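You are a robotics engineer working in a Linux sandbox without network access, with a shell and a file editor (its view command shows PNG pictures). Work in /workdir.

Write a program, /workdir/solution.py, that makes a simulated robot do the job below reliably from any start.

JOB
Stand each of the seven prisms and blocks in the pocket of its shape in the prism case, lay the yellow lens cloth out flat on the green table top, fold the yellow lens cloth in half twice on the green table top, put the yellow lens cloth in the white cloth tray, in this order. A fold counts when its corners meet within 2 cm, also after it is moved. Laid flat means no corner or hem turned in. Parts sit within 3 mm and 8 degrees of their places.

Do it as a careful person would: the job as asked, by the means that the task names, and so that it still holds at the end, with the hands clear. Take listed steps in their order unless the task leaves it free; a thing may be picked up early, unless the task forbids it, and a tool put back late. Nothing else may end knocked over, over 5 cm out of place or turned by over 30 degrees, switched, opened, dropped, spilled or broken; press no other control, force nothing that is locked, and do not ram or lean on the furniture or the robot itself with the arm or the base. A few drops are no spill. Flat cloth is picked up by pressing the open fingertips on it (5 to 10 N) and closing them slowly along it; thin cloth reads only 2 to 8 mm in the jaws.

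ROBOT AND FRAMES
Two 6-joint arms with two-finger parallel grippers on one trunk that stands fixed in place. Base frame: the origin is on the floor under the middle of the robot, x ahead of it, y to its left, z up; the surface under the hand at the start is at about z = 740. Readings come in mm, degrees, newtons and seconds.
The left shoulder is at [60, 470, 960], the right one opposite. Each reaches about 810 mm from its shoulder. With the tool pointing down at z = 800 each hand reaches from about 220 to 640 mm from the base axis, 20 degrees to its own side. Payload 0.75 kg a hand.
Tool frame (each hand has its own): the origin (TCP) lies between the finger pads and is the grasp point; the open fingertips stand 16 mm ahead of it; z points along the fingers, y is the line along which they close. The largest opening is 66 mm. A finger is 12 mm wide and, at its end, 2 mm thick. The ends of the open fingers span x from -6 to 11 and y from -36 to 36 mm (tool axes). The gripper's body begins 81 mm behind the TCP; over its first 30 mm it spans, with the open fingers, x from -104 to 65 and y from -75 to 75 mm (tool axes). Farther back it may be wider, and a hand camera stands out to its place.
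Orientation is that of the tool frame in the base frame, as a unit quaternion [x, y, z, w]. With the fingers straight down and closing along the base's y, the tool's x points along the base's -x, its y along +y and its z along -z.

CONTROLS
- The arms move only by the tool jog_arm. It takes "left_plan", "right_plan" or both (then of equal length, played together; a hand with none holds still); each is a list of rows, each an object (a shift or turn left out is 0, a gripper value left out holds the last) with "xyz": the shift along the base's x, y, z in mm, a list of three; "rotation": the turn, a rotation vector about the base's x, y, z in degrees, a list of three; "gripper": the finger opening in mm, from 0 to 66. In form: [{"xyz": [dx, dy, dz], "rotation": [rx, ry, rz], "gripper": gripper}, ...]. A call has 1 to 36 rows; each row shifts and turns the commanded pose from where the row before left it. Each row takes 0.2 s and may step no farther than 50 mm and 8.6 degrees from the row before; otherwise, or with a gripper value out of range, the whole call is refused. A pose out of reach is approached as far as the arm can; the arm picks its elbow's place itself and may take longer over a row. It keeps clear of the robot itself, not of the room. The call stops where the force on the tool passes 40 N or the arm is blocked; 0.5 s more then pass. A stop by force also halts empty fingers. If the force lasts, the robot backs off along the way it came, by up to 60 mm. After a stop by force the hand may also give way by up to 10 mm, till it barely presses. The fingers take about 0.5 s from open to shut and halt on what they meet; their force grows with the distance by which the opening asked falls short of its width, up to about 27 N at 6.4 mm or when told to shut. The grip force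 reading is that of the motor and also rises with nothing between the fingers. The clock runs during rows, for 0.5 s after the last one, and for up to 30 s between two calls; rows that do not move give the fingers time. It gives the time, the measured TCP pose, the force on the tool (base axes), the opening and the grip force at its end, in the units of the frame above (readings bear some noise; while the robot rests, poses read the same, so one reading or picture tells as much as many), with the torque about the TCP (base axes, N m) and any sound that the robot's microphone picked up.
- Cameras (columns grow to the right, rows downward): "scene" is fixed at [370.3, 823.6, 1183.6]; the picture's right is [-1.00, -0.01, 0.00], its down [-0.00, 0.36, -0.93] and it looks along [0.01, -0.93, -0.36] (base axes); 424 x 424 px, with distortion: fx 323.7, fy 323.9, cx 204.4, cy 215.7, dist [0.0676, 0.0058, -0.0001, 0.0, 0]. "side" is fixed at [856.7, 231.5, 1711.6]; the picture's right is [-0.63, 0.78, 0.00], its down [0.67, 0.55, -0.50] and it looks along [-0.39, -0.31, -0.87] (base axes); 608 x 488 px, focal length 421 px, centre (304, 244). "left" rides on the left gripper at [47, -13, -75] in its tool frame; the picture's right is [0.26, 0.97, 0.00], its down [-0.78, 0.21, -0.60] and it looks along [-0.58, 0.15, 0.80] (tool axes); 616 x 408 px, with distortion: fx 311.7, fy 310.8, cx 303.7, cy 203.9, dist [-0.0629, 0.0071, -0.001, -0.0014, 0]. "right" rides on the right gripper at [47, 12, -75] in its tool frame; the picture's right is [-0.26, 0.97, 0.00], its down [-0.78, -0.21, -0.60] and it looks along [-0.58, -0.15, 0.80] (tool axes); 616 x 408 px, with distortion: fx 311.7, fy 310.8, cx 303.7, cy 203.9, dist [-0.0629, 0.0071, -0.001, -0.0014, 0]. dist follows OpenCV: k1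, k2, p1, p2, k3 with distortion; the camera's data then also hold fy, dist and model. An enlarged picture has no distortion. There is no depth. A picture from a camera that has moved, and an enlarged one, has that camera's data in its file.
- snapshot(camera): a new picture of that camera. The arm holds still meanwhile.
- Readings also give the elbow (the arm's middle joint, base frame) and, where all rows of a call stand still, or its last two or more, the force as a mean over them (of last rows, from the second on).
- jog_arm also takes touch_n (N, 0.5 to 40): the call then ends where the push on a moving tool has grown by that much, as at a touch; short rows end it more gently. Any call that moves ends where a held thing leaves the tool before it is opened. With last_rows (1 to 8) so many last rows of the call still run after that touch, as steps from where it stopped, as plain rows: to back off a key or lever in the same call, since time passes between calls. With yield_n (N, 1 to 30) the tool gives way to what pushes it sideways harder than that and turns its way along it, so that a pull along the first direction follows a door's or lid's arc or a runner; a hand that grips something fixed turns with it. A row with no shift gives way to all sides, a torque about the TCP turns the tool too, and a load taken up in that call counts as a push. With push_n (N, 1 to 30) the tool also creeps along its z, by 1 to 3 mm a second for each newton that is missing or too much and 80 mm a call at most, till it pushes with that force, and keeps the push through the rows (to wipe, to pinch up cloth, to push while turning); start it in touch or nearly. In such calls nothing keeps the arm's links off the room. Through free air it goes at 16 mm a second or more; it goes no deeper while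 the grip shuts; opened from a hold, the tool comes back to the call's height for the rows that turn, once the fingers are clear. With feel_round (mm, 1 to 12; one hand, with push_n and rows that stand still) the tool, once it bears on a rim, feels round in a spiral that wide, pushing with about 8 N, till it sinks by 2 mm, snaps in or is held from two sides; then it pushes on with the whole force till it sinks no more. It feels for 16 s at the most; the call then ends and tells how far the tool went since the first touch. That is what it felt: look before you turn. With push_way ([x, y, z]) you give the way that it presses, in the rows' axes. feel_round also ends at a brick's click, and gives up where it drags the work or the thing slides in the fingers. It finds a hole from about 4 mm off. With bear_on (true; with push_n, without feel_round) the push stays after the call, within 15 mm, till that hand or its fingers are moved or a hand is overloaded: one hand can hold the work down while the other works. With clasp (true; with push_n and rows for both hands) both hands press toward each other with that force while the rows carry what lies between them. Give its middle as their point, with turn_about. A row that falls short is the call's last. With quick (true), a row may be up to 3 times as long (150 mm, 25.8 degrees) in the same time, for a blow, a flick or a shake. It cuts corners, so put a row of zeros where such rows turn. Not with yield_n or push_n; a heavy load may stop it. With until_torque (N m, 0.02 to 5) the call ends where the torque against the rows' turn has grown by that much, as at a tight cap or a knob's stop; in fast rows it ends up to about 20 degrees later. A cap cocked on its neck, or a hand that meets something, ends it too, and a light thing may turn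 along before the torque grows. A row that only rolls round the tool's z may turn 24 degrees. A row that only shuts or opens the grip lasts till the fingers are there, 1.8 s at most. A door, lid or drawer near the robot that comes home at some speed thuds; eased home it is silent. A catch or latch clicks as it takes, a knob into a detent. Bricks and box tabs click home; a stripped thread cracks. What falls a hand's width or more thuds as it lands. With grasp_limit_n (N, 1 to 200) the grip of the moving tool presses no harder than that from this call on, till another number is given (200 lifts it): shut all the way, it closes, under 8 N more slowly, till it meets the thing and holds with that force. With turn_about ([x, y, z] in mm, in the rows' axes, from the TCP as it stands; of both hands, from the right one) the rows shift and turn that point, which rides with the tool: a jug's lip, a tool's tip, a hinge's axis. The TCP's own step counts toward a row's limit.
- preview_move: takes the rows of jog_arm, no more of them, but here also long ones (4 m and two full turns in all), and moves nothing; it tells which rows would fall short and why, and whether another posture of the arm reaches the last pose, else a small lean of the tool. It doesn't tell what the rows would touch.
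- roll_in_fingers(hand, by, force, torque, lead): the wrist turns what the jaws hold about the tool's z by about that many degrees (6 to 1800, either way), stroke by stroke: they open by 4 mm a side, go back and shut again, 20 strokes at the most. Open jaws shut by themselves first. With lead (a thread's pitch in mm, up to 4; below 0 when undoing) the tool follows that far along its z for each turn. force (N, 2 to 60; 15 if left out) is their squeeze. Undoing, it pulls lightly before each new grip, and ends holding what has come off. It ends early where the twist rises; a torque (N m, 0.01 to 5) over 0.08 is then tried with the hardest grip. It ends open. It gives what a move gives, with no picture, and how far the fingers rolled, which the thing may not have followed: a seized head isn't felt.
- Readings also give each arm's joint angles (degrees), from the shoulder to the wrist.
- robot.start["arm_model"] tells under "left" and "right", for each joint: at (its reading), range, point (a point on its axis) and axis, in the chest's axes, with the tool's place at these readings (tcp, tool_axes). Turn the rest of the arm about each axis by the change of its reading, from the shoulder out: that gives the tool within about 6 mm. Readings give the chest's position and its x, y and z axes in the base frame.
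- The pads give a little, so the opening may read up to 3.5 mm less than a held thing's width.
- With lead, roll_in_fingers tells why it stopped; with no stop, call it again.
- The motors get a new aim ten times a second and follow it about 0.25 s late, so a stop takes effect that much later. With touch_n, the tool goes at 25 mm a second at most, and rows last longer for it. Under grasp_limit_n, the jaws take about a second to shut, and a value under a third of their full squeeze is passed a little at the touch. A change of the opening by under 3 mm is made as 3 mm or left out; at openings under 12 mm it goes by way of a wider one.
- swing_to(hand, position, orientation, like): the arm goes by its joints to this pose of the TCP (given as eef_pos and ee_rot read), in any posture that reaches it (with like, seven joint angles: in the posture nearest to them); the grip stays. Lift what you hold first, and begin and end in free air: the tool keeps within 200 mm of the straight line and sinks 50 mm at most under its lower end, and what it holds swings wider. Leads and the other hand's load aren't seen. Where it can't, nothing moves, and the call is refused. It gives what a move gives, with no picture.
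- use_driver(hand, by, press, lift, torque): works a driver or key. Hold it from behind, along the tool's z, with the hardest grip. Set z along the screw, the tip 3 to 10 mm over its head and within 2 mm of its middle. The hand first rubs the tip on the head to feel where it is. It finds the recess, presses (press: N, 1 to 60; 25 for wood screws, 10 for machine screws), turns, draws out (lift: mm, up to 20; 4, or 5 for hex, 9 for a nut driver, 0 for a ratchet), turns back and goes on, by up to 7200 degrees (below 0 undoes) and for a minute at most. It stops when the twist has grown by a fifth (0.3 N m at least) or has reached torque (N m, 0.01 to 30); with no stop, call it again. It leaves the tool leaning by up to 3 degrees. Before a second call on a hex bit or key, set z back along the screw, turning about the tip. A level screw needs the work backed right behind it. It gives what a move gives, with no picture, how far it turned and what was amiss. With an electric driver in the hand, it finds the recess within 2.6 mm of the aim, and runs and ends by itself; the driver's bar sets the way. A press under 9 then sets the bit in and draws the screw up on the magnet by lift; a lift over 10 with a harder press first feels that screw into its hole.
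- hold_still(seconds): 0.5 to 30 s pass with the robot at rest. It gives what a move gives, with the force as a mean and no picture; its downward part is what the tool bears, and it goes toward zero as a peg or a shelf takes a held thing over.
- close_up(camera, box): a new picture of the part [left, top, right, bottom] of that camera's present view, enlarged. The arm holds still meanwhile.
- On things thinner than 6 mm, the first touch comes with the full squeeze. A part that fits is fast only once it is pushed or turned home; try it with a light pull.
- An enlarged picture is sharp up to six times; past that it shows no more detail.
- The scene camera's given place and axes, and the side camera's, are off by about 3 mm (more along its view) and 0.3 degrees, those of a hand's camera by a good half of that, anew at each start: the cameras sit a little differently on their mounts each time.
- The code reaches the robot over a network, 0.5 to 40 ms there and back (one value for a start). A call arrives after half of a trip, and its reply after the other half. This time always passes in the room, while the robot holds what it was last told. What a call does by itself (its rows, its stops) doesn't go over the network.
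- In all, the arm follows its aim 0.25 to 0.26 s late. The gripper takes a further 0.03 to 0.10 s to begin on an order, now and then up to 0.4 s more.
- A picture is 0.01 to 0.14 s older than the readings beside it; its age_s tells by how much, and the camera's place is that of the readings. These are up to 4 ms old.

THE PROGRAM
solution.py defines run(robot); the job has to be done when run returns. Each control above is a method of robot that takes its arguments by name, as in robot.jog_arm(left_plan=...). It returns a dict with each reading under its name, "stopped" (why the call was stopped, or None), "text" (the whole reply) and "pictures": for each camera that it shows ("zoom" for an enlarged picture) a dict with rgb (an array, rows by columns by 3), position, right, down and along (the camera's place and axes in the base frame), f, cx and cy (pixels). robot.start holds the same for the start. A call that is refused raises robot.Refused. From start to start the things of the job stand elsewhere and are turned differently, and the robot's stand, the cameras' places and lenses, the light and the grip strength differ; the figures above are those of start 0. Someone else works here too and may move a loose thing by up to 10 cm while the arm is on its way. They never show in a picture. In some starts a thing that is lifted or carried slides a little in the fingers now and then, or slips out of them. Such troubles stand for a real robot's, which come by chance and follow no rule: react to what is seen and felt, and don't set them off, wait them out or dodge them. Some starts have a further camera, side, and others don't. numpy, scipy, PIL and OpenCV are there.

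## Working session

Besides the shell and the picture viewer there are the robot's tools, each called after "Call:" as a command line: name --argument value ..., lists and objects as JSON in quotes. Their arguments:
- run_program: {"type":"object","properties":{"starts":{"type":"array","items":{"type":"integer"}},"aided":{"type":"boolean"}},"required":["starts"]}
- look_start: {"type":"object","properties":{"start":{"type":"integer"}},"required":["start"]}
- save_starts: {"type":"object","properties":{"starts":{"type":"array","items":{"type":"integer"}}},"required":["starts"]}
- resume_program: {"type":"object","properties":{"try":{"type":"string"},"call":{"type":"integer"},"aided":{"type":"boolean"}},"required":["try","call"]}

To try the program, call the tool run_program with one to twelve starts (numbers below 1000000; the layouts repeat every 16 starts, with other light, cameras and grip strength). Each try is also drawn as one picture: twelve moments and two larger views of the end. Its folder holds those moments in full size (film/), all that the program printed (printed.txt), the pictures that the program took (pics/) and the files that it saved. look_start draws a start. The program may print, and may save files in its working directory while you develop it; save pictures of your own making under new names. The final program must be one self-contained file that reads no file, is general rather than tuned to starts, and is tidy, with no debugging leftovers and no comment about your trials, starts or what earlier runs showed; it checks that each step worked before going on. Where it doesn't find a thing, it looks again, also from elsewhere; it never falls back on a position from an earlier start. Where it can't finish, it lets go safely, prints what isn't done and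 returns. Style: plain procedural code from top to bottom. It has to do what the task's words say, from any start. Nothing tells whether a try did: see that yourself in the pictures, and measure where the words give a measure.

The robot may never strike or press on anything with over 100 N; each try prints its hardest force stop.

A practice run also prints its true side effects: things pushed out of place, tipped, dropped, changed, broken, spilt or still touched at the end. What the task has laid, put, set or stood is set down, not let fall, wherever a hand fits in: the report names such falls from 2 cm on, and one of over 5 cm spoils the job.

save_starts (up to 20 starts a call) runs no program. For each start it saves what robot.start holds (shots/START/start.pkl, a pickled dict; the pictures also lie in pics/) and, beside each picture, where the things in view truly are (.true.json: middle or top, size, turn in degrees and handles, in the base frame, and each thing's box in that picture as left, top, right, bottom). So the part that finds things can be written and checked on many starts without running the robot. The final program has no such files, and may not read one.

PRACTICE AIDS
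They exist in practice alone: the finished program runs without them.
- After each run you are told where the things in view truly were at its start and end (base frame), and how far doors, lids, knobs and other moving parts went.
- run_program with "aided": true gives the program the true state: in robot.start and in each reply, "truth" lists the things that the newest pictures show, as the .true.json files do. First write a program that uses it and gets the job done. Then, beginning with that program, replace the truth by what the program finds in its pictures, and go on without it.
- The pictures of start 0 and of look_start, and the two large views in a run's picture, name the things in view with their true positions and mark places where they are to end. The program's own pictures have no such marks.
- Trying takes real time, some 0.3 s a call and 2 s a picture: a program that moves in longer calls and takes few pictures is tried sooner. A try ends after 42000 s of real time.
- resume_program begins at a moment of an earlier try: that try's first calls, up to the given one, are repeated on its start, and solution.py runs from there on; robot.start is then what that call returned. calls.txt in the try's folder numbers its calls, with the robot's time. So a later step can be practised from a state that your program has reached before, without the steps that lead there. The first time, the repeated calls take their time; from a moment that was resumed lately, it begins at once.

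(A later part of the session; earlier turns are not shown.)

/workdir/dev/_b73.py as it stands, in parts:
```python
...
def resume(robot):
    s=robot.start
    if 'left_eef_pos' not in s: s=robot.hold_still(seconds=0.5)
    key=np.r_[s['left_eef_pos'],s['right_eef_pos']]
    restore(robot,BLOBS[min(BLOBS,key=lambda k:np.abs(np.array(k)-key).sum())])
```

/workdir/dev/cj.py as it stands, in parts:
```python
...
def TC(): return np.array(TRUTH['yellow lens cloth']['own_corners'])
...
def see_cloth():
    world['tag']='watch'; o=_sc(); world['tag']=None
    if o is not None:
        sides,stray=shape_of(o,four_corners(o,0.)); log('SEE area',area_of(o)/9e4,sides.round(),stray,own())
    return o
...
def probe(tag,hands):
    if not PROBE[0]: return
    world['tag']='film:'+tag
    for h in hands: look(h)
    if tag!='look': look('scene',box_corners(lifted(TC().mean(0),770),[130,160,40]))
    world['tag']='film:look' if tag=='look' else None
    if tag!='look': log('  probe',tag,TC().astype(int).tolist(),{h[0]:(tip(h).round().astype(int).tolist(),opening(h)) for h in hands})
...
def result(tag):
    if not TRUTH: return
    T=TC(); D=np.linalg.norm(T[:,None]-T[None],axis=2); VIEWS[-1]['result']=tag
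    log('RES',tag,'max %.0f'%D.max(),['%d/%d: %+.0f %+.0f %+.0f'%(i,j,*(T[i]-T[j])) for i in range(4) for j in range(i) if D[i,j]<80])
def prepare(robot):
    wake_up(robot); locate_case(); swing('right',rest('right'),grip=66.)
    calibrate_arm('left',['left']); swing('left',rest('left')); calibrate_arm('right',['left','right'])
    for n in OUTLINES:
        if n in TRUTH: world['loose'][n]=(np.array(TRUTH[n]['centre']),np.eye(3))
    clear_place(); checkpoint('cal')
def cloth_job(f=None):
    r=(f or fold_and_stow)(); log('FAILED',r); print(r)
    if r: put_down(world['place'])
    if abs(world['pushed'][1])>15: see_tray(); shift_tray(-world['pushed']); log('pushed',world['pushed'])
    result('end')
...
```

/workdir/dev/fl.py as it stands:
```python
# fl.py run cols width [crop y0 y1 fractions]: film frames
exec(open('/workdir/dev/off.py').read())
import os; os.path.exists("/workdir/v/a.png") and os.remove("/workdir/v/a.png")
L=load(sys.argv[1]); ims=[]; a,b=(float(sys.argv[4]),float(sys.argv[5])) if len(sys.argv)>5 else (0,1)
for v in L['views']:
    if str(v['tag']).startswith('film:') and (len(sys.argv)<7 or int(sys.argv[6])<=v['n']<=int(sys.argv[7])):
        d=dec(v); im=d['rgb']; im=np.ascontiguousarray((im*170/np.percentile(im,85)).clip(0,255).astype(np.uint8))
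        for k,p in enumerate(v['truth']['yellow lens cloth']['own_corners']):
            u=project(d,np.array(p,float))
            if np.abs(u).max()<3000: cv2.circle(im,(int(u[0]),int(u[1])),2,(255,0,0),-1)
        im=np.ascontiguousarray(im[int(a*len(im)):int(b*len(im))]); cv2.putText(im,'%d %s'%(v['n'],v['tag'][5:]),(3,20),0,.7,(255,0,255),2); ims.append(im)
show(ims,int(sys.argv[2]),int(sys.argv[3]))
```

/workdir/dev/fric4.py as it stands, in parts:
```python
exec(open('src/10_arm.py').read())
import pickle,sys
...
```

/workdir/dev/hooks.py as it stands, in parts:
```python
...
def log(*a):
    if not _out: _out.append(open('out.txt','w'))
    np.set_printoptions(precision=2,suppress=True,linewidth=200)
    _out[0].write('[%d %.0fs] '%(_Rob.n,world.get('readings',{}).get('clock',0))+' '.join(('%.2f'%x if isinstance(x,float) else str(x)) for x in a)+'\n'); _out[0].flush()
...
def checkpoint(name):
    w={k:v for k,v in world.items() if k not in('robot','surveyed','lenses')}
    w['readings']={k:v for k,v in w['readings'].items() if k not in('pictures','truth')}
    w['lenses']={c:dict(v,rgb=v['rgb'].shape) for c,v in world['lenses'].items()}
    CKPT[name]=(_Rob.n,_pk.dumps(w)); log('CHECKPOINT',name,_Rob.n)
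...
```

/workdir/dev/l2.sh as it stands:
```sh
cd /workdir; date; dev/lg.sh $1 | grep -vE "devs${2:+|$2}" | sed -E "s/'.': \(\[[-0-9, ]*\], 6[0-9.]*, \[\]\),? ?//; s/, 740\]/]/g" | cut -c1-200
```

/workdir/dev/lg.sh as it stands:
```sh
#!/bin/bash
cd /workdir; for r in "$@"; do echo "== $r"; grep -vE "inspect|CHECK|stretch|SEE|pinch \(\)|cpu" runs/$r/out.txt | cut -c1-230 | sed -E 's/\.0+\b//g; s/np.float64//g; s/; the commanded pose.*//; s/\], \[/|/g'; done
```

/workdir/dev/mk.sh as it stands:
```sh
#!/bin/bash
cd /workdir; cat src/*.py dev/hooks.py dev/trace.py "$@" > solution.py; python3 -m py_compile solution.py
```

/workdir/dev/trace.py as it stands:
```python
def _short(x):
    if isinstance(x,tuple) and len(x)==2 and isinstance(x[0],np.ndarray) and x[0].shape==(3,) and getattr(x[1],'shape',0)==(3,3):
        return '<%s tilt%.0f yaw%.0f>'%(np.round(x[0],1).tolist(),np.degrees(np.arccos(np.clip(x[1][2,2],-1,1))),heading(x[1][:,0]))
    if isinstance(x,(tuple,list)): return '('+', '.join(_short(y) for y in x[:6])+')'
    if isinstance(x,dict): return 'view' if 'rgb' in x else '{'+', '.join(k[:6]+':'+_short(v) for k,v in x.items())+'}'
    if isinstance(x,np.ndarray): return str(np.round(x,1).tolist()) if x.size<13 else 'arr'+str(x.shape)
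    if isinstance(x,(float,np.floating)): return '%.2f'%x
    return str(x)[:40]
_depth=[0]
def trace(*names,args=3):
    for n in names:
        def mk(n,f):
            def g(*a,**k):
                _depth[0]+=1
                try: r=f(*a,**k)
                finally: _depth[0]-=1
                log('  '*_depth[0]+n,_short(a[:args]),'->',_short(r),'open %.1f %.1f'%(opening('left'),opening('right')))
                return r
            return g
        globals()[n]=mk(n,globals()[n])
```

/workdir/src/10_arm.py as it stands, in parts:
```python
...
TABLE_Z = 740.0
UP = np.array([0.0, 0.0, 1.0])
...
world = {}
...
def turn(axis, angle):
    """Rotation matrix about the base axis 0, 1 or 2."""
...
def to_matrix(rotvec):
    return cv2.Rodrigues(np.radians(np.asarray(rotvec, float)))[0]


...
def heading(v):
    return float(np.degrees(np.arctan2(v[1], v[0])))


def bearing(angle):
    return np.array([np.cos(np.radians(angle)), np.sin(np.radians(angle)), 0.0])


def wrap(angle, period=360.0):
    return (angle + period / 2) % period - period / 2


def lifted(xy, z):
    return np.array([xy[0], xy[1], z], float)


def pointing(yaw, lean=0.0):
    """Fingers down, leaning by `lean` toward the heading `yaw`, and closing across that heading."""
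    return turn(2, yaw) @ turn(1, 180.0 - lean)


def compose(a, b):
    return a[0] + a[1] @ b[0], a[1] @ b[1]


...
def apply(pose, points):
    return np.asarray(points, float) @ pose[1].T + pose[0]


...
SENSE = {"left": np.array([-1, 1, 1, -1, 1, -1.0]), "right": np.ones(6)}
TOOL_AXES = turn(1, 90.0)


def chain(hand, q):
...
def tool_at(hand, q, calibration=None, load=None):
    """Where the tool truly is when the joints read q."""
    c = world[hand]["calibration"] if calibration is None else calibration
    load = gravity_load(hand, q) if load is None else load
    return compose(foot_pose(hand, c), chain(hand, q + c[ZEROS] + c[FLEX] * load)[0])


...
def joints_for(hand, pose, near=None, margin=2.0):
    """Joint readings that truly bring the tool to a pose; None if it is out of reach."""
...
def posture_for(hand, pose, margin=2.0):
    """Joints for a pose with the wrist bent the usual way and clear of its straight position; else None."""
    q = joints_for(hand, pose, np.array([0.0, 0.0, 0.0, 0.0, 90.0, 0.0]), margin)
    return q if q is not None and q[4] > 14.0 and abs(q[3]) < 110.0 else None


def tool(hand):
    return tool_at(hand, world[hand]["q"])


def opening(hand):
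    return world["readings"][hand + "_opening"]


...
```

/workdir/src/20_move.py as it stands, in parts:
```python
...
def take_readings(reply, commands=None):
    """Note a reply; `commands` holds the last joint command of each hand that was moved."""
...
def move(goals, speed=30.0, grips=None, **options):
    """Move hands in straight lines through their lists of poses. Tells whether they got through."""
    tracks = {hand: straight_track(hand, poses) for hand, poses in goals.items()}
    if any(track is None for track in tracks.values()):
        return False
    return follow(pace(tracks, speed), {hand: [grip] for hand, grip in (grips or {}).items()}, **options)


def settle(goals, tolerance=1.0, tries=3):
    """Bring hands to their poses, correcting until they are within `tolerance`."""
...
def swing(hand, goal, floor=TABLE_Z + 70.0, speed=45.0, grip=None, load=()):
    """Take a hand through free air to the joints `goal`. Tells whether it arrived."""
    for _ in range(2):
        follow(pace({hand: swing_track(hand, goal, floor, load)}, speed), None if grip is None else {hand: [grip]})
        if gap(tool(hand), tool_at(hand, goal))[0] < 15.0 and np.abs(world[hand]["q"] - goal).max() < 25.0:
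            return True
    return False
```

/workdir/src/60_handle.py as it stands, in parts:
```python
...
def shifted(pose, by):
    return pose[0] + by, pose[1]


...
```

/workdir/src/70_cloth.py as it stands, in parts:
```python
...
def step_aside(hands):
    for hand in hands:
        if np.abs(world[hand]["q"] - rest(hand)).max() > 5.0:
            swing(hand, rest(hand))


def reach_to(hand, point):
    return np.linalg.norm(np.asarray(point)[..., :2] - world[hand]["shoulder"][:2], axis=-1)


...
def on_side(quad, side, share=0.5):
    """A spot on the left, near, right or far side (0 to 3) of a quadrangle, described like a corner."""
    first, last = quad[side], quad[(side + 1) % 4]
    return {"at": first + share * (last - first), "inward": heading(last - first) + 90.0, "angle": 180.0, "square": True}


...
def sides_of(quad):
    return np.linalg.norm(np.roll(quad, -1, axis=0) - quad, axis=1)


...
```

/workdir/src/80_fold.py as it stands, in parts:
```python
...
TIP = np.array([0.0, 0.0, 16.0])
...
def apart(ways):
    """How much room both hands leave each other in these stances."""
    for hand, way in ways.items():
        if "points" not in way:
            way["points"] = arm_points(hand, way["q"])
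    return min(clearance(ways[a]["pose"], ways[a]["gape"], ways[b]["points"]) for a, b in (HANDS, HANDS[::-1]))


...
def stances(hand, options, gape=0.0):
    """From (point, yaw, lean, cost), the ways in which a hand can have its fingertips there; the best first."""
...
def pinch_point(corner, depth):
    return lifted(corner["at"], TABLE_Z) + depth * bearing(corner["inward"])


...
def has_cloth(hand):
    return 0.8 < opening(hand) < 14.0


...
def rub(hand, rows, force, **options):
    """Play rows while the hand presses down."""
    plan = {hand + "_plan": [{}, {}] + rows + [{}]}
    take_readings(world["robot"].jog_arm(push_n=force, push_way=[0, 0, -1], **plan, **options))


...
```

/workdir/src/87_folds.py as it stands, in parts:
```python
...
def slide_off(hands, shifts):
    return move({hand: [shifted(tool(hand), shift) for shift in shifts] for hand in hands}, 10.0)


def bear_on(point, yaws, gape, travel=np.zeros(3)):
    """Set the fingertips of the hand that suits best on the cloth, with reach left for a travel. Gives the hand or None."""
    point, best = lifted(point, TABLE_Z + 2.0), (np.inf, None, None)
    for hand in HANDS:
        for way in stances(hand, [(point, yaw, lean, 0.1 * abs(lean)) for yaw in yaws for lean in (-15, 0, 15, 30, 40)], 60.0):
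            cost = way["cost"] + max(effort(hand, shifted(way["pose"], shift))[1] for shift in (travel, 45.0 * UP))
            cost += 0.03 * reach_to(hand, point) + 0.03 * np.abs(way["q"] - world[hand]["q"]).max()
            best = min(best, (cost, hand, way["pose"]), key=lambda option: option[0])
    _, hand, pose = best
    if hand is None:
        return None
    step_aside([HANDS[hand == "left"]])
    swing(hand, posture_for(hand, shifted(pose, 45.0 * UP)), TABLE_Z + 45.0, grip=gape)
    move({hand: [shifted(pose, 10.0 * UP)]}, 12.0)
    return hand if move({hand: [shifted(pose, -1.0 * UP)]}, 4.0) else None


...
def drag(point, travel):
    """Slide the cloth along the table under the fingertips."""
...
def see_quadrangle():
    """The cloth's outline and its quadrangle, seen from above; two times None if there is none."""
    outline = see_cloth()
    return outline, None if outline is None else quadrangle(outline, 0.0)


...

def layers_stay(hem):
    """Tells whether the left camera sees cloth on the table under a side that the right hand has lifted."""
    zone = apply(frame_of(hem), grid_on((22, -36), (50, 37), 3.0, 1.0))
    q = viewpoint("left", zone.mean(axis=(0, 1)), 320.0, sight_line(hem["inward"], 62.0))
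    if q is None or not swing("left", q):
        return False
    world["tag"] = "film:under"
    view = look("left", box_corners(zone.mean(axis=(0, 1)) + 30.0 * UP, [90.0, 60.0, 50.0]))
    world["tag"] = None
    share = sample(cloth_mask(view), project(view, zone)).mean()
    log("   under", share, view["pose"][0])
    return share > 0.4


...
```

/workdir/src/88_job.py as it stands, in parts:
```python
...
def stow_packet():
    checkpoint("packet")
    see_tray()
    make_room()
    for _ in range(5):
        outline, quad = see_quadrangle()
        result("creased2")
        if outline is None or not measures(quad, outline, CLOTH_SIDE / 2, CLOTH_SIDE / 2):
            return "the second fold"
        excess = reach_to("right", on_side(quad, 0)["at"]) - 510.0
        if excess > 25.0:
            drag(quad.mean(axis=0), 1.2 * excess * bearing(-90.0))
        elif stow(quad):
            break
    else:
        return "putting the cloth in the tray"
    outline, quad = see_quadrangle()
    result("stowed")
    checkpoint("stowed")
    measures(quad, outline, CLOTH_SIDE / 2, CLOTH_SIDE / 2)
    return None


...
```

View /workdir/v/a.png

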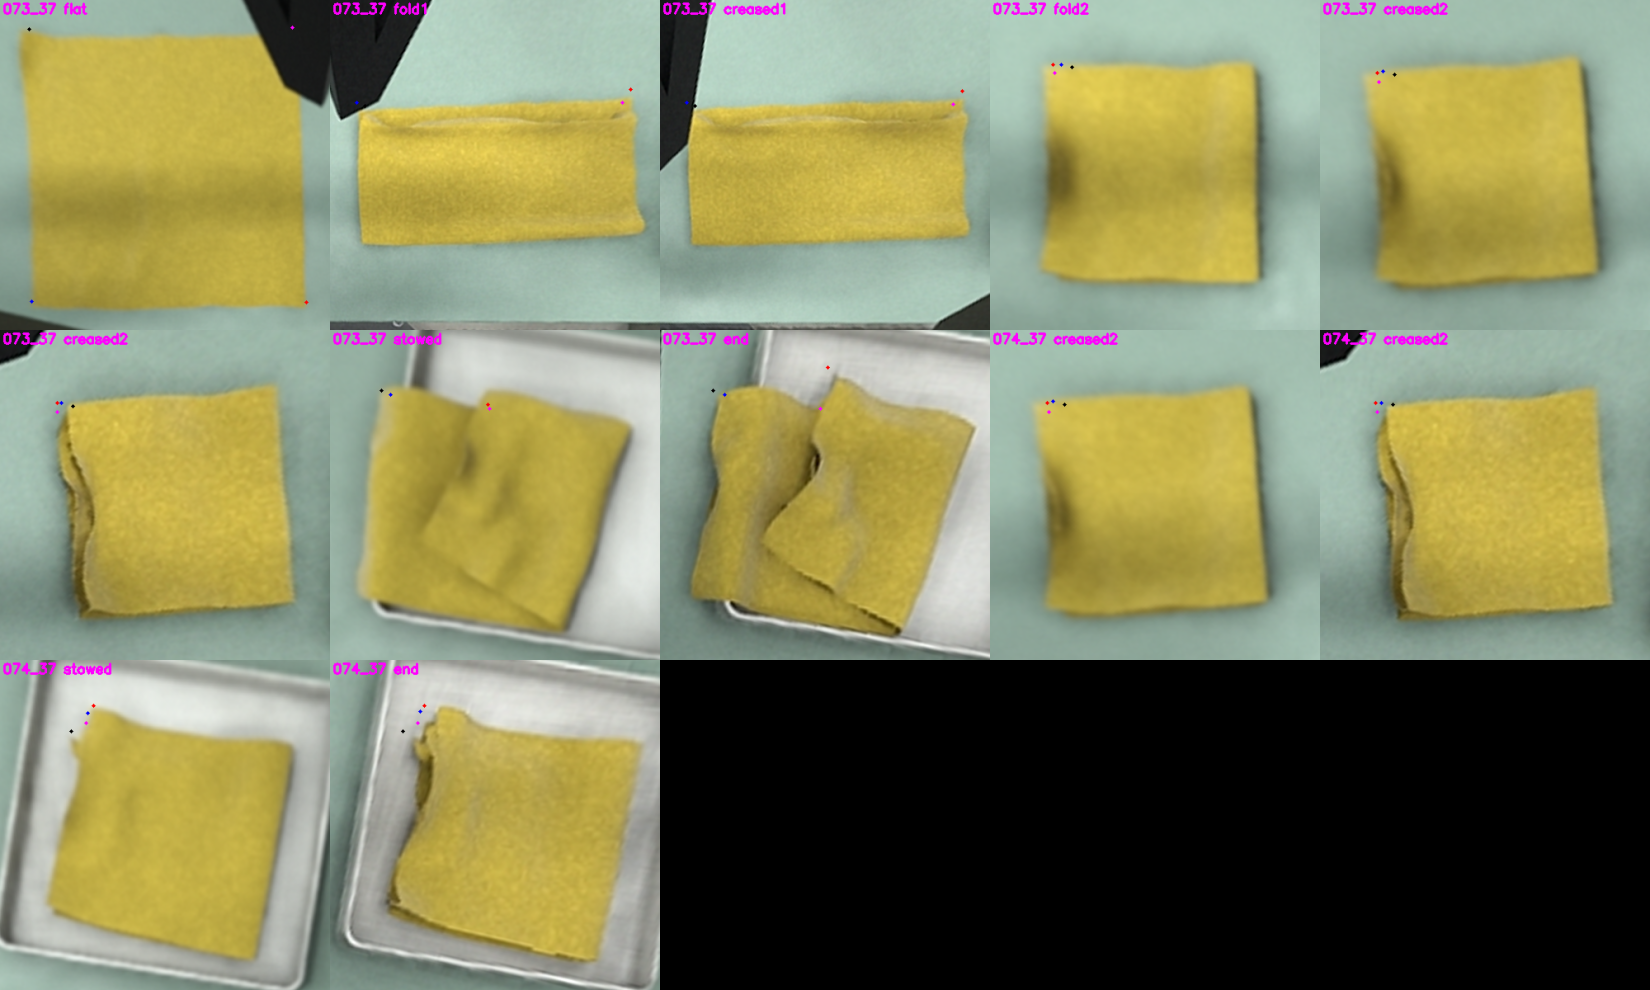

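```bash
cd /workdir && cat > dev/e64.py <<'EOF'
def ramp(point, inward, pitch, gape):
    """The pose that sets the lower fingertip of a hand that lies on its side on a point."""
    R = to_matrix((90.0 - pitch) * bearing(inward - 90.0)) @ pointing(inward - 90.0)
    return point - R @ [0.0, -gape / 2 - 2.5, 16.0], R
def low_tip(): return apply(tool('right'),[0,-opening('right')/2-2.5,16])
def hold_down(spot,depth):
    point=pinch_point(spot,depth)+2.5*UP
    way=stances('left',[(point,spot['inward']+180+off,lean,.2*abs(off)) for off in (0,10,20,30) for lean in (20,30,40)],46.)[0]
    pose=way['pose']; log('hold',way['yaw'],way['lean'],way['cost'])
    swing('left', posture_for('left', shifted(pose, 45.0 * UP)), TABLE_Z + 45.0, grip=46.)
    move({'left': [shifted(pose, 10.0 * UP)]}, 12.0); move({'left': [shifted(pose, -1.0 * UP)]}, 4.0)
    rub('left',[{}],5.0,bear_on=True)
def scoop(quad,depth=55.,pitch=33.):
    spot=on_side(quad,2); inward=spot['inward']; out=bearing(inward)
    first=pinch_point(spot,-16.)
    q=joints_for('right',ramp(first+50*UP,inward,pitch,66.),np.array([0,0,0,0,90.,0])); log('q',q)
    swing('right',q,TABLE_Z+45,grip=66.)
    hold_down(spot,depth)
    move({'right':[ramp(first+10*UP,inward,pitch,66.)]},12.); settle({'right':ramp(first+7*UP,inward,pitch,66.)},1.5,2)
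    move({'right':[ramp(first-1*UP,inward,pitch,66.)]},4.)
    probe('set',['right']); log('tip',low_tip(),spot['at'])
    for k in range(3):
        rub('right',[{'xyz':(3*out).tolist()}]*(6 if k==0 else 4),3.0)
        probe('slid',['right']); log('tip',low_tip(),(low_tip()-pinch_point(spot,0))@out)
    rub('right',[{'rotation':(-3.5*bearing(inward-90)).tolist()}]*4,2.0,turn_about=(low_tip()-tool('right')[0]).tolist())
    probe('raised',['right']); log('tip',low_tip(),(low_tip()-pinch_point(spot,0))@out)
    step=-tool('right')[1][:,1]*3
    take_readings(world['robot'].jog_arm(right_plan=[{'xyz':step.tolist(),'gripper':float(g)} for g in np.linspace(60,0,11)]+[{},{}]))
    probe('shut',['right']); log('tip',low_tip(),(low_tip()-pinch_point(spot,0))@out)
    slide_off(['left'],[40*UP])
    p=low_tip()
    move({'right':[ramp(p+25*UP-5*out,inward,45.,2.)]},10.)
    probe('lifted',['right','left'])
    checkpoint('scooped')
def main(robot):
    resume(robot); outline,quad=see_quadrangle(); result('before'); log(quad,world['tray'][0]); scoop(quad)
EOF
dev/mk.sh dev/_b73.py dev/cj.py dev/e64.py
```

```text
(no output)
```

Call:
resume_program --try "073_start37" --call 196 --aided true

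```text
start 37: the program ran to its end; ended at 369 s after 33 calls; force stops 1, the hardest at 48 N; side effects: optics tray was pushed out of place; lens cloth is still touched; picture: runs/075_start37/film.png
truly, at the start (base frame, mm): prism case middle [575.0, 342.0, 749.0], turned 96.0 degrees; triangular prism middle [302.0, 299.0, 761.0], turned -60.0 degrees; half round block middle [307.0, 475.0, 761.0], turned -98.0 degrees; right angle prism middle [348.0, 543.0, 758.0], turned 105.0 degrees; oblong block middle [300.0, 366.0, 761.0], turned -161.0 degrees; round rod lens middle [375.0, 251.0, 753.0], turned -180.0 degrees; splitter cube middle [413.0, 430.0, 758.0], turned -81.0 degrees; trapezoid prism middle [366.0, 344.0, 761.0], turned -5.0 degrees; yellow lens cloth middle [595.0, -212.0, 760.0], its own corners [[570.0, -127.0, 741.0], [598.0, -208.0, 740.0], [661.0, -331.0, 741.0], [571.0, -242.0, 765.0]], 19% lying open; green table top top [635.0, 350.0, 740.0], turned -90.0 degrees; white cloth tray inside top [394.0, -195.0, 743.0], turned -98.0 degrees; black pad middle [335.0, 400.0, 743.0], turned -90.0 degrees; white cloth tray middle [394.0, -195.0, 752.0], turned -98.0 degrees
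truly, at the end (base frame, mm): prism case middle [575.0, 342.0, 749.0], turned 96.0 degrees; triangular prism middle [302.0, 299.0, 761.0], turned -60.0 degrees; half round block middle [307.0, 475.0, 761.0], turned -98.0 degrees; right angle prism middle [348.0, 543.0, 758.0], turned 105.0 degrees; oblong block middle [300.0, 366.0, 761.0], turned -161.0 degrees; round rod lens middle [375.0, 251.0, 753.0], turned -180.0 degrees; splitter cube middle [413.0, 430.0, 758.0], turned -81.0 degrees; trapezoid prism middle [366.0, 344.0, 761.0], turned -5.0 degrees; yellow lens cloth middle [394.0, 55.0, 751.0], its own corners [[459.0, 128.0, 756.0], [459.0, 124.0, 741.0], [458.0, 116.0, 742.0], [453.0, 127.0, 745.0]], 23% lying open; green table top top [635.0, 350.0, 740.0], turned -90.0 degrees; white cloth tray inside top [374.0, -367.0, 743.0], turned -99.0 degrees; black pad middle [335.0, 400.0, 743.0], turned -90.0 degrees; white cloth tray middle [374.0, -367.0, 752.0], turned -99.0 degrees
```

```bash
cd /workdir && dev/l2.sh 075_start37; python3 dev/fl.py 075_start37 4 440
```

```text
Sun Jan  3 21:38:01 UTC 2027
== 075_start37
[199 338s] RES before max 18 ['1/0: +1 -4 -14', '2/0: -1 -12 -13', '2/1: -2 -8 +1', '3/0: -6 -1 -11', '3/1: -7 +3 +3', '3/2: -5 +11 +2']
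[199 338s] [[449.75 142.03]
 [298.   125.06]
 [308.87 -16.82]
 [456.28  -5.02]] [ 366. -368.  743.]
[199 338s] q [ 39.88  38.06  98.8   88.6   39.36 -35.98]
[200 342s] hold 274.58 20 9.73
[209 354s]   probe set [[450, 137, 757|450, 134, 741|448, 126, 742|444, 137, 746]] {'r': ([383, -7, 768], 65.9)}
[209 354s] tip [384.76 -26.09 738.01] [382.58 -10.92]
[212 356s]   probe slid [[450, 137, 757|450, 134, 741|448, 126, 742|444, 137, 746]] {'r': ([388, 7, 768], 65.9)}
[212 356s] tip [389.71 -11.85 737.7 ] -1.49
[215 358s]   probe slid [[450, 137, 757|450, 134, 741|448, 126, 742|444, 137, 746]] {'r': ([388, 19, 768], 65.7)}
[215 358s] tip [389.28   0.03 737.84] 10.38
[218 360s]   probe slid [[451, 138, 757|450, 134, 741|449, 127, 742|445, 137, 746]] {'r': ([389, 28, 767], 65.3)}
[218 360s] tip [390.27   8.51 737.94] 18.75
[219 360s] STOPPED jog_arm stopped in row 6 (left hand): the force on the tool passed its limit at 48 N (the readings are from after the stop) (hand on the other arm); the comma
[221 362s]   probe raised [[462, 144, 756|462, 140, 741|460, 133, 742|456, 143, 745]] {'r': ([395, 28, 766], 65.9)}
[221 362s] tip [393.39   5.32 738.8 ] 15.33
[224 365s]   probe shut [[462, 143, 756|462, 139, 741|460, 132, 742|456, 142, 745]] {'r': ([395, 12, 751], 2.7)}
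[224 365s] tip [394.93   9.83 747.71] 19.70
[229 369s]   probe lifted [[459, 128, 756|459, 124, 741|458, 116, 742|453, 127, 745]] {'r': ([392, 3, 771], 2.7), 'l': ([401, 53, 796], 46.2)}
```

View /workdir/v/a.png

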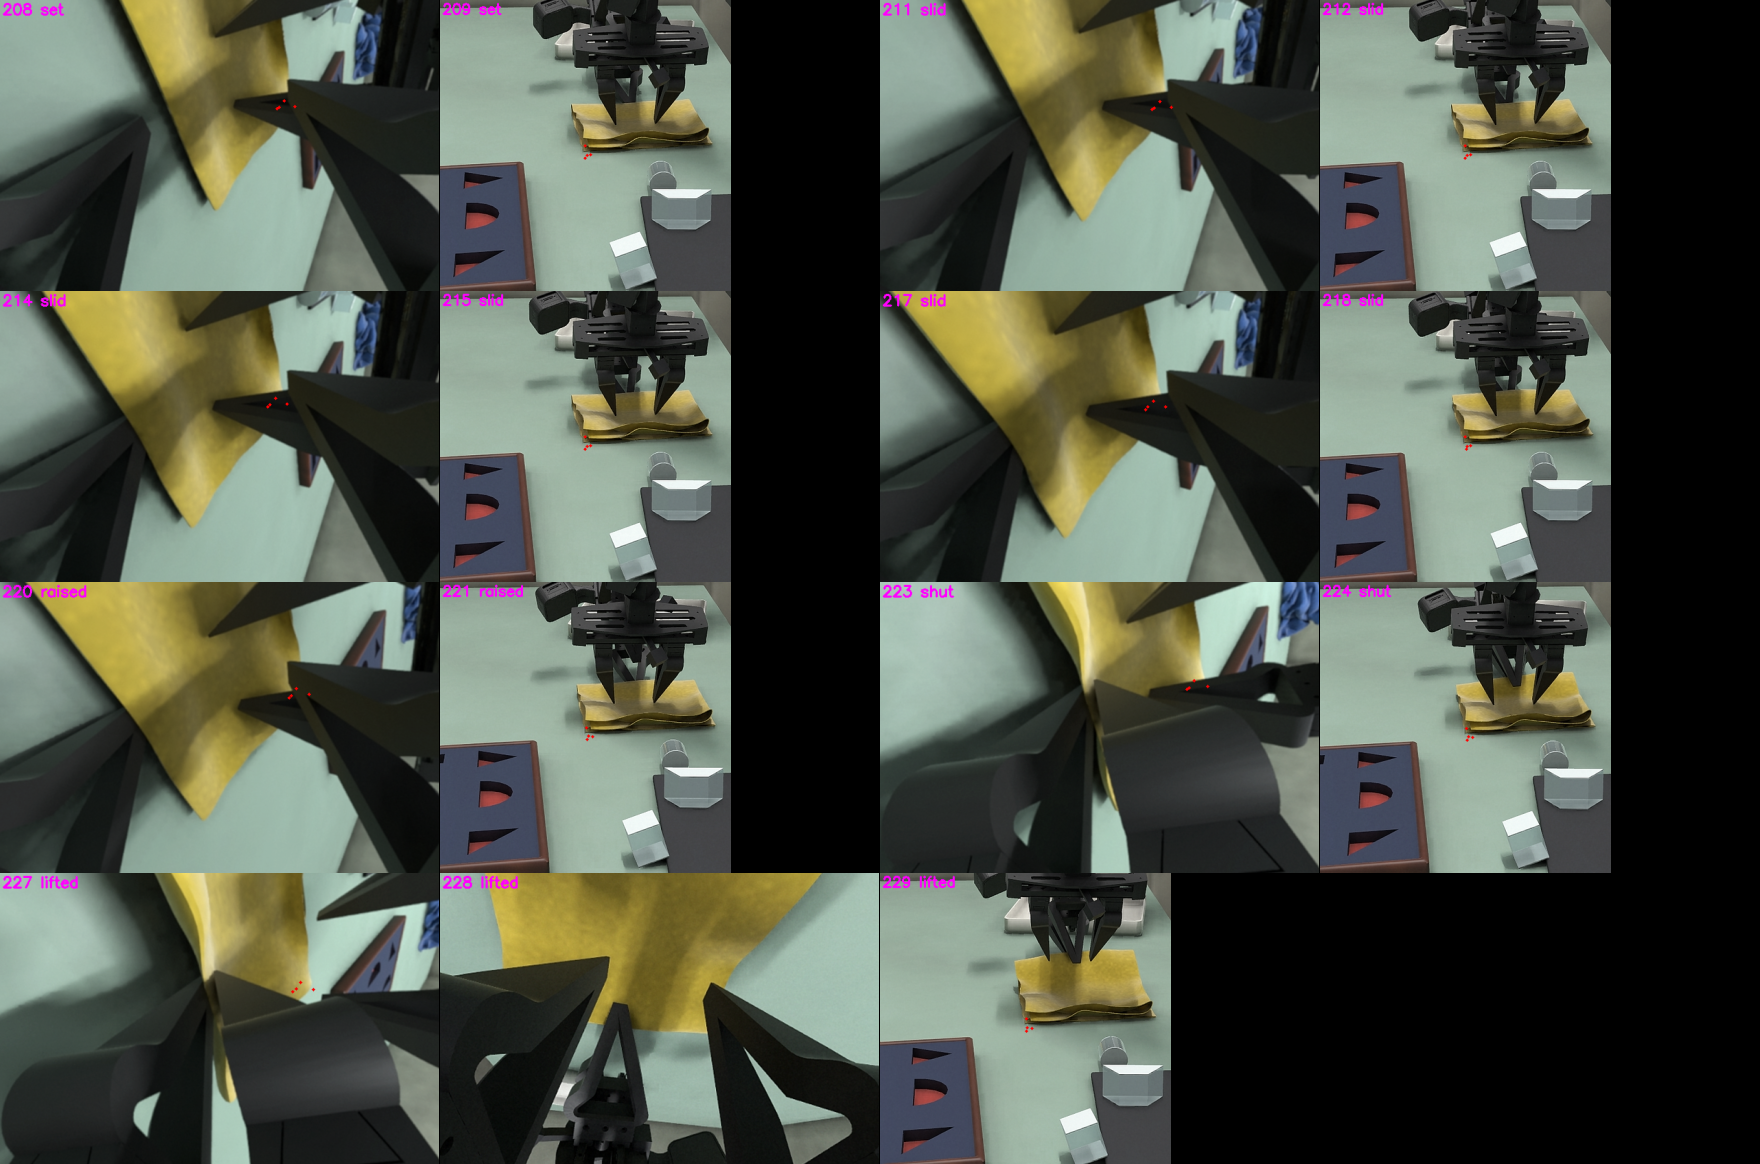

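```bash
cd /workdir && python3 - <<'EOF'
s=open('src/87_folds.py').read()
i=s.index('def layers_stay')
s=s[:i]+'''def ramp(point, inward, pitch, gape):
    """The pose of a hand on its side, pointing down by `pitch`, that has its lower fingertip on a point."""
    R = to_matrix((90.0 - pitch) * bearing(inward - 90.0)) @ pointing(inward - 90.0)
    return point - R @ (TIP - [0.0, gape / 2 + 2.5, 0.0]), R


def low_tip():
    return apply(tool("right"), TIP - [0.0, opening("right") / 2 + 2.5, 0.0])


def move_upper_finger(gape):
    """Open or shut the right hand so that its lower finger stays where it is."""
    gapes = np.linspace(opening("right"), gape, int(abs(gape - opening("right")) / 6.0) + 2)
    step = tool("right")[1][:, 1] * (gapes[1] - gapes[0]) / 2
    rows = [{"xyz": step.tolist(), "gripper": float(g)} for g in gapes[1:]]
    take_readings(world["robot"].jog_arm(right_plan=rows + [{}, {}]))


def hold_down(point, yaw, beside):
    """Press the left fingertips on the cloth, clear of the right hand's stance `beside`. Tells whether they bear."""
    options = [(point + 2.5 * UP, yaw + off, lean, 0.2 * abs(off)) for off in (0, 15, 30) for lean in (20, 30, 40, 47)]
    for way in stances("left", options, 46.0):
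        over = posture_for("left", shifted(way["pose"], 45.0 * UP))
        if over is not None and apart({"left": way, "right": beside}) > 20.0:
            if swing("left", over, TABLE_Z + 45.0, grip=46.0) and touch_down("left", way["pose"]):
                rub("left", [{}], 5.0, bear_on=True)
                return True
    return False


def scoop(spine):
    """Slide a right finger under a fold while the left hand holds the cloth down, and grip it. Gives the bite or None."""
    inward, out, first = spine["inward"], bearing(spine["inward"]), pinch_point(spine, -16.0)
    over, under = (joints_for("right", ramp(first + shift, inward, 33.0, 66.0), USUAL_WRIST) for shift in (50.0 * UP, 40.0 * out))
    if over is None or under is None or not swing("right", over, TABLE_Z + 45.0, grip=66.0):
        return None
    if hold_down(pinch_point(spine, 70.0), inward + 180.0, {"q": under, "pose": tool_at("right", under), "gape": 66.0}):
        touch_down("right", ramp(first, inward, 33.0, 66.0))
        for _ in range(3):
            rows = int((40.0 - (low_tip() - first) @ out) / 3.0)
            if rows > 1:
                rub("right", [{"xyz": (3.0 * out).tolist()}] * min(rows, 20), 3.0)
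        probe("slid", ["right"])
        slide_off(["left"], [40.0 * UP])
    step_aside(["left"])
    rub("right", [{"rotation": (3.5 * bearing(inward + 90.0)).tolist()}] * 4, 2.0, turn_about=(low_tip() - tool("right")[0]).tolist())
    bite = (low_tip() - pinch_point(spine, 0.0)) @ turn(2, inward)
    move_upper_finger(0.0)
    log("scooped", bite, opening("right"))
    if has_cloth("right") and opening("right") > 2.2:
        return bite
    move_upper_finger(30.0)
    slide_off(["right"], [5.0 * UP - 30.0 * out, 50.0 * UP - 40.0 * out])
    return None


def stow(quad):
    """Take the packet by its second fold and draw it over the rim into the tray. Tells whether the hand got through."""
    spine, tray = on_side(quad, 2), world["tray"]
    bite = scoop(spine)
    if bite is None:
        return False
    inward = spine["inward"] + wrap(heading(tray[1][:, 0]) - spine["inward"], 90.0)
    goal = compose((tray[0], turn(2, inward)), (np.array([bite[0] - sides_of(quad)[[1, 3]].mean() / 2, bite[1], 0.0]), np.eye(3)))

    def poses(steps):
        return [ramp(apply(goal, [x, 0.0, z]), inward, pitch, opening("right")) for x, z, pitch in steps]

    way = [ramp(low_tip() + 45.0 * UP - 25.0 * bearing(spine["inward"]), spine["inward"], 45.0, opening("right"))]
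    way += poses(((170, 50, 45), (20, 48, 45), (4, 36, 50), (0, 5, 58)))
    world["cloth"] = tray[0]
    if not (move({"right": way}, 14.0) and has_cloth("right")):
        return False
    probe("down", ["right"])
    move_upper_finger(24.0)
    move({"right": poses(((-10, 4, 70), (-24, 5, 88)))}, 5.0)
    probe("back", ["right"])
    return slide_off(["right"], [60.0 * UP])
'''
s=s.replace('''def bear_on(point''','''def touch_down(hand, pose):
    return move({hand: [shifted(pose, 10.0 * UP)]}, 12.0) and move({hand: [shifted(pose, -1.0 * UP)]}, 4.0)


def bear_on(point''').replace('''    move({hand: [shifted(pose, 10.0 * UP)]}, 12.0)
    return hand if move({hand: [shifted(pose, -1.0 * UP)]}, 4.0) else None''','''    return hand if touch_down(hand, pose) else None''')
open('src/87_folds.py','w').write(s)
s=open('src/10_arm.py').read()
s=s.replace('''    q = joints_for(hand, pose, np.array([0.0, 0.0, 0.0, 0.0, 90.0, 0.0]), margin)''','''    q = joints_for(hand, pose, USUAL_WRIST, margin)''').replace('''TOOL_AXES = turn(1, 90.0)
''','''TOOL_AXES = turn(1, 90.0)
USUAL_WRIST = np.array([0.0, 0.0, 0.0, 0.0, 90.0, 0.0])
''')
open('src/10_arm.py','w').write(s)
s=open('src/88_job.py').read()
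s=s.replace('''        excess = reach_to("right", on_side(quad, 0)["at"]) - 510.0
        if excess > 25.0:
            drag(quad.mean(axis=0), 1.2 * excess * bearing(-90.0))
        elif stow(quad):''','''        if stow(quad):''')
open('src/88_job.py','w').write(s)
EOF
cat > dev/e65.py <<'EOF'
def main(robot):
    resume(robot); stow_packet()
    outline,quad=see_quadrangle(); c=quad[0]; inward=heading(quad[2]-quad[0])
    for depth,gape in ((22,14),(38,40)):
        hand=bear_on(lifted(c,0)+depth*bearing(inward),(inward,inward+180),gape)
        if hand: rub(hand,[{}],7.); probe('dab',[hand]); slide_off([hand],[50*UP]); probe('up',[hand]); result('dab')
        else: log('no dab')
    see_cloth(); result('end')
EOF
dev/mk.sh dev/_b73.py dev/cj.py dev/e65.py
```

```text
(no output)
```

Call:
resume_program --try "073_start37" --call 196 --aided true

```text
start 37: the program ran to its end; ended at 418 s after 52 calls; force stops 0; side effects: optics tray was pushed out of place; picture: runs/076_start37/film.png
truly, at the start (base frame, mm): prism case middle [575.0, 342.0, 749.0], turned 96.0 degrees; triangular prism middle [302.0, 299.0, 761.0], turned -60.0 degrees; half round block middle [307.0, 475.0, 761.0], turned -98.0 degrees; right angle prism middle [348.0, 543.0, 758.0], turned 105.0 degrees; oblong block middle [300.0, 366.0, 761.0], turned -161.0 degrees; round rod lens middle [375.0, 251.0, 753.0], turned -180.0 degrees; splitter cube middle [413.0, 430.0, 758.0], turned -81.0 degrees; trapezoid prism middle [366.0, 344.0, 761.0], turned -5.0 degrees; yellow lens cloth middle [595.0, -212.0, 760.0], its own corners [[570.0, -127.0, 741.0], [598.0, -208.0, 740.0], [661.0, -331.0, 741.0], [571.0, -242.0, 765.0]], 19% lying open; green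 table top top [635.0, 350.0, 740.0], turned -90.0 degrees; white cloth tray inside top [394.0, -195.0, 743.0], turned -98.0 degrees; black pad middle [335.0, 400.0, 743.0], turned -90.0 degrees; white cloth tray middle [394.0, -195.0, 752.0], turned -98.0 degrees
truly, at the end (base frame, mm): prism case middle [575.0, 342.0, 749.0], turned 96.0 degrees; triangular prism middle [302.0, 299.0, 761.0], turned -60.0 degrees; half round block middle [307.0, 475.0, 761.0], turned -98.0 degrees; right angle prism middle [348.0, 543.0, 758.0], turned 105.0 degrees; oblong block middle [300.0, 366.0, 761.0], turned -161.0 degrees; round rod lens middle [375.0, 251.0, 753.0], turned -180.0 degrees; splitter cube middle [413.0, 430.0, 758.0], turned -81.0 degrees; trapezoid prism middle [366.0, 344.0, 761.0], turned -5.0 degrees; yellow lens cloth middle [385.0, -384.0, 747.0], its own corners [[473.0, -336.0, 747.0], [472.0, -340.0, 745.0], [471.0, -340.0, 746.0], [468.0, -334.0, 745.0]], 26% lying open; green table top top [635.0, 350.0, 740.0], turned -90.0 degrees; white cloth tray inside top [372.0, -377.0, 743.0], turned -99.0 degrees; black pad middle [335.0, 400.0, 743.0], turned -90.0 degrees; white cloth tray middle [372.0, -377.0, 752.0], turned -99.0 degrees
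```

```bash
cd /workdir && dev/l2.sh 076_start37; python3 dev/fl.py 076_start37 4 400
```

```text
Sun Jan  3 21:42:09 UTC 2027
== 076_start37
[201 342s] RES creased2 max 18 ['1/0: +1 -4 -14', '2/0: -1 -12 -13', '2/1: -2 -8 +1', '3/0: -6 -1 -11', '3/1: -7 +3 +3', '3/2: -5 +11 +2']
[201 342s] MEASURES [152. 143. 148. 147.] 5
[211 361s]   probe slid [[452, 135, 756|451, 133, 741|449, 125, 742|446, 135, 747]] {'r': ([384, 28, 768], 65.9)}
[215 372s] scooped [20.04 -3.66 -1.8 ] 3.40
[219 380s]   probe down [[470, -326, 747|467, -331, 744|467, -331, 746|464, -325, 745]] {'r': ([359, -415, 745], 2.7)}
[223 384s]   probe back [[468, -334, 747|466, -339, 745|465, -339, 746|462, -333, 745]] {'r': ([357, -427, 743], 24.4)}
[224 386s] stow () -> True open 46.2 24.4
[226 389s] RES stowed max 8 ['1/0: -2 -3 -2', '2/0: -3 -4 -1', '2/1: -1 -1 +1', '3/0: -6 +3 -2', '3/1: -4 +6 +0', '3/2: -3 +7 -1']
[226 389s] MEASURES [145. 142. 142. 144.] 3
[234 400s]   probe dab [[471, -335, 748|470, -339, 744|469, -340, 745|466, -333, 745]] {'r': ([445, -345, 744], 14.1)}
[237 402s]   probe up [[471, -335, 747|469, -339, 745|468, -340, 746|465, -333, 745]] {'r': ([443, -346, 790], 13.9)}
[237 402s] RES dab max 8 ['1/0: -2 -4 -2', '2/0: -3 -5 -1', '2/1: -1 -1 +1', '3/0: -6 +2 -2', '3/1: -4 +6 +0', '3/2: -3 +7 -1']
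[243 413s]   probe dab [[474, -337, 748|472, -340, 745|471, -340, 746|468, -334, 745]] {'r': ([428, -356, 744], 39.9)}
[246 415s]   probe up [[473, -336, 747|472, -340, 745|471, -340, 746|468, -334, 745]] {'r': ([428, -356, 791], 39.9)}
[246 415s] RES dab max 7 ['1/0: -1 -4 -2', '2/0: -2 -4 -1', '2/1: -1 +0 +1', '3/0: -5 +2 -2', '3/1: -4 +6 +0', '3/2: -3 +6 -1']
[248 418s] RES end max 7 ['1/0: -1 -4 -2', '2/0: -2 -4 -1', '2/1: -1 +0 +1', '3/0: -5 +2 -2', '3/1: -4 +6 +0', '3/2: -3 +6 -1']
```

View /workdir/v/a.png

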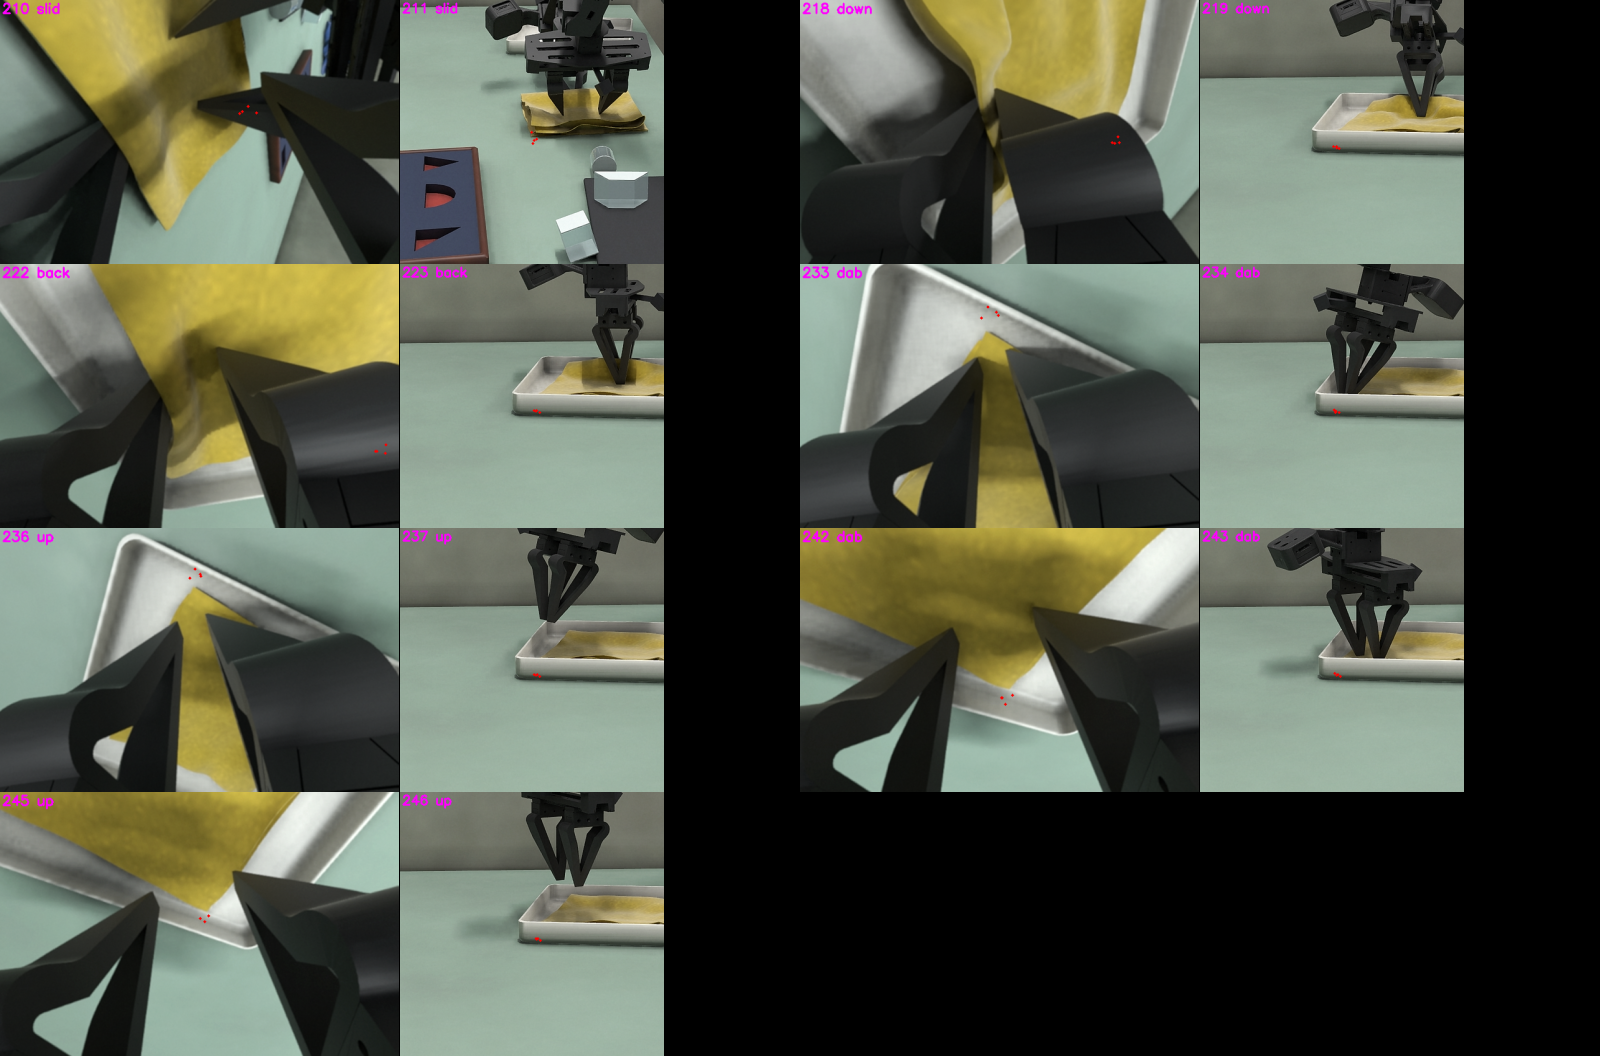

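```bash
cd /workdir && cat > dev/e66.py <<'EOF'
_meas=measures
def measures(quad,outline,depth,length):
    r=_meas(quad,outline,depth,length); T=TC(); D=np.sort(np.linalg.norm(T[:,None]-T[None],axis=2),axis=1)
    worst=D[:,1].max() if length>200 else D.max(); log('   verdict',r,'true %.0f'%worst); return r or worst<40
def main(robot):
    prepare(robot); cloth_job()
EOF
dev/mk.sh dev/cj.py dev/e66.py; df -h /workdir | tail -1
```

```text
/dev/vda        252G  3.6G   78G   5% /
```

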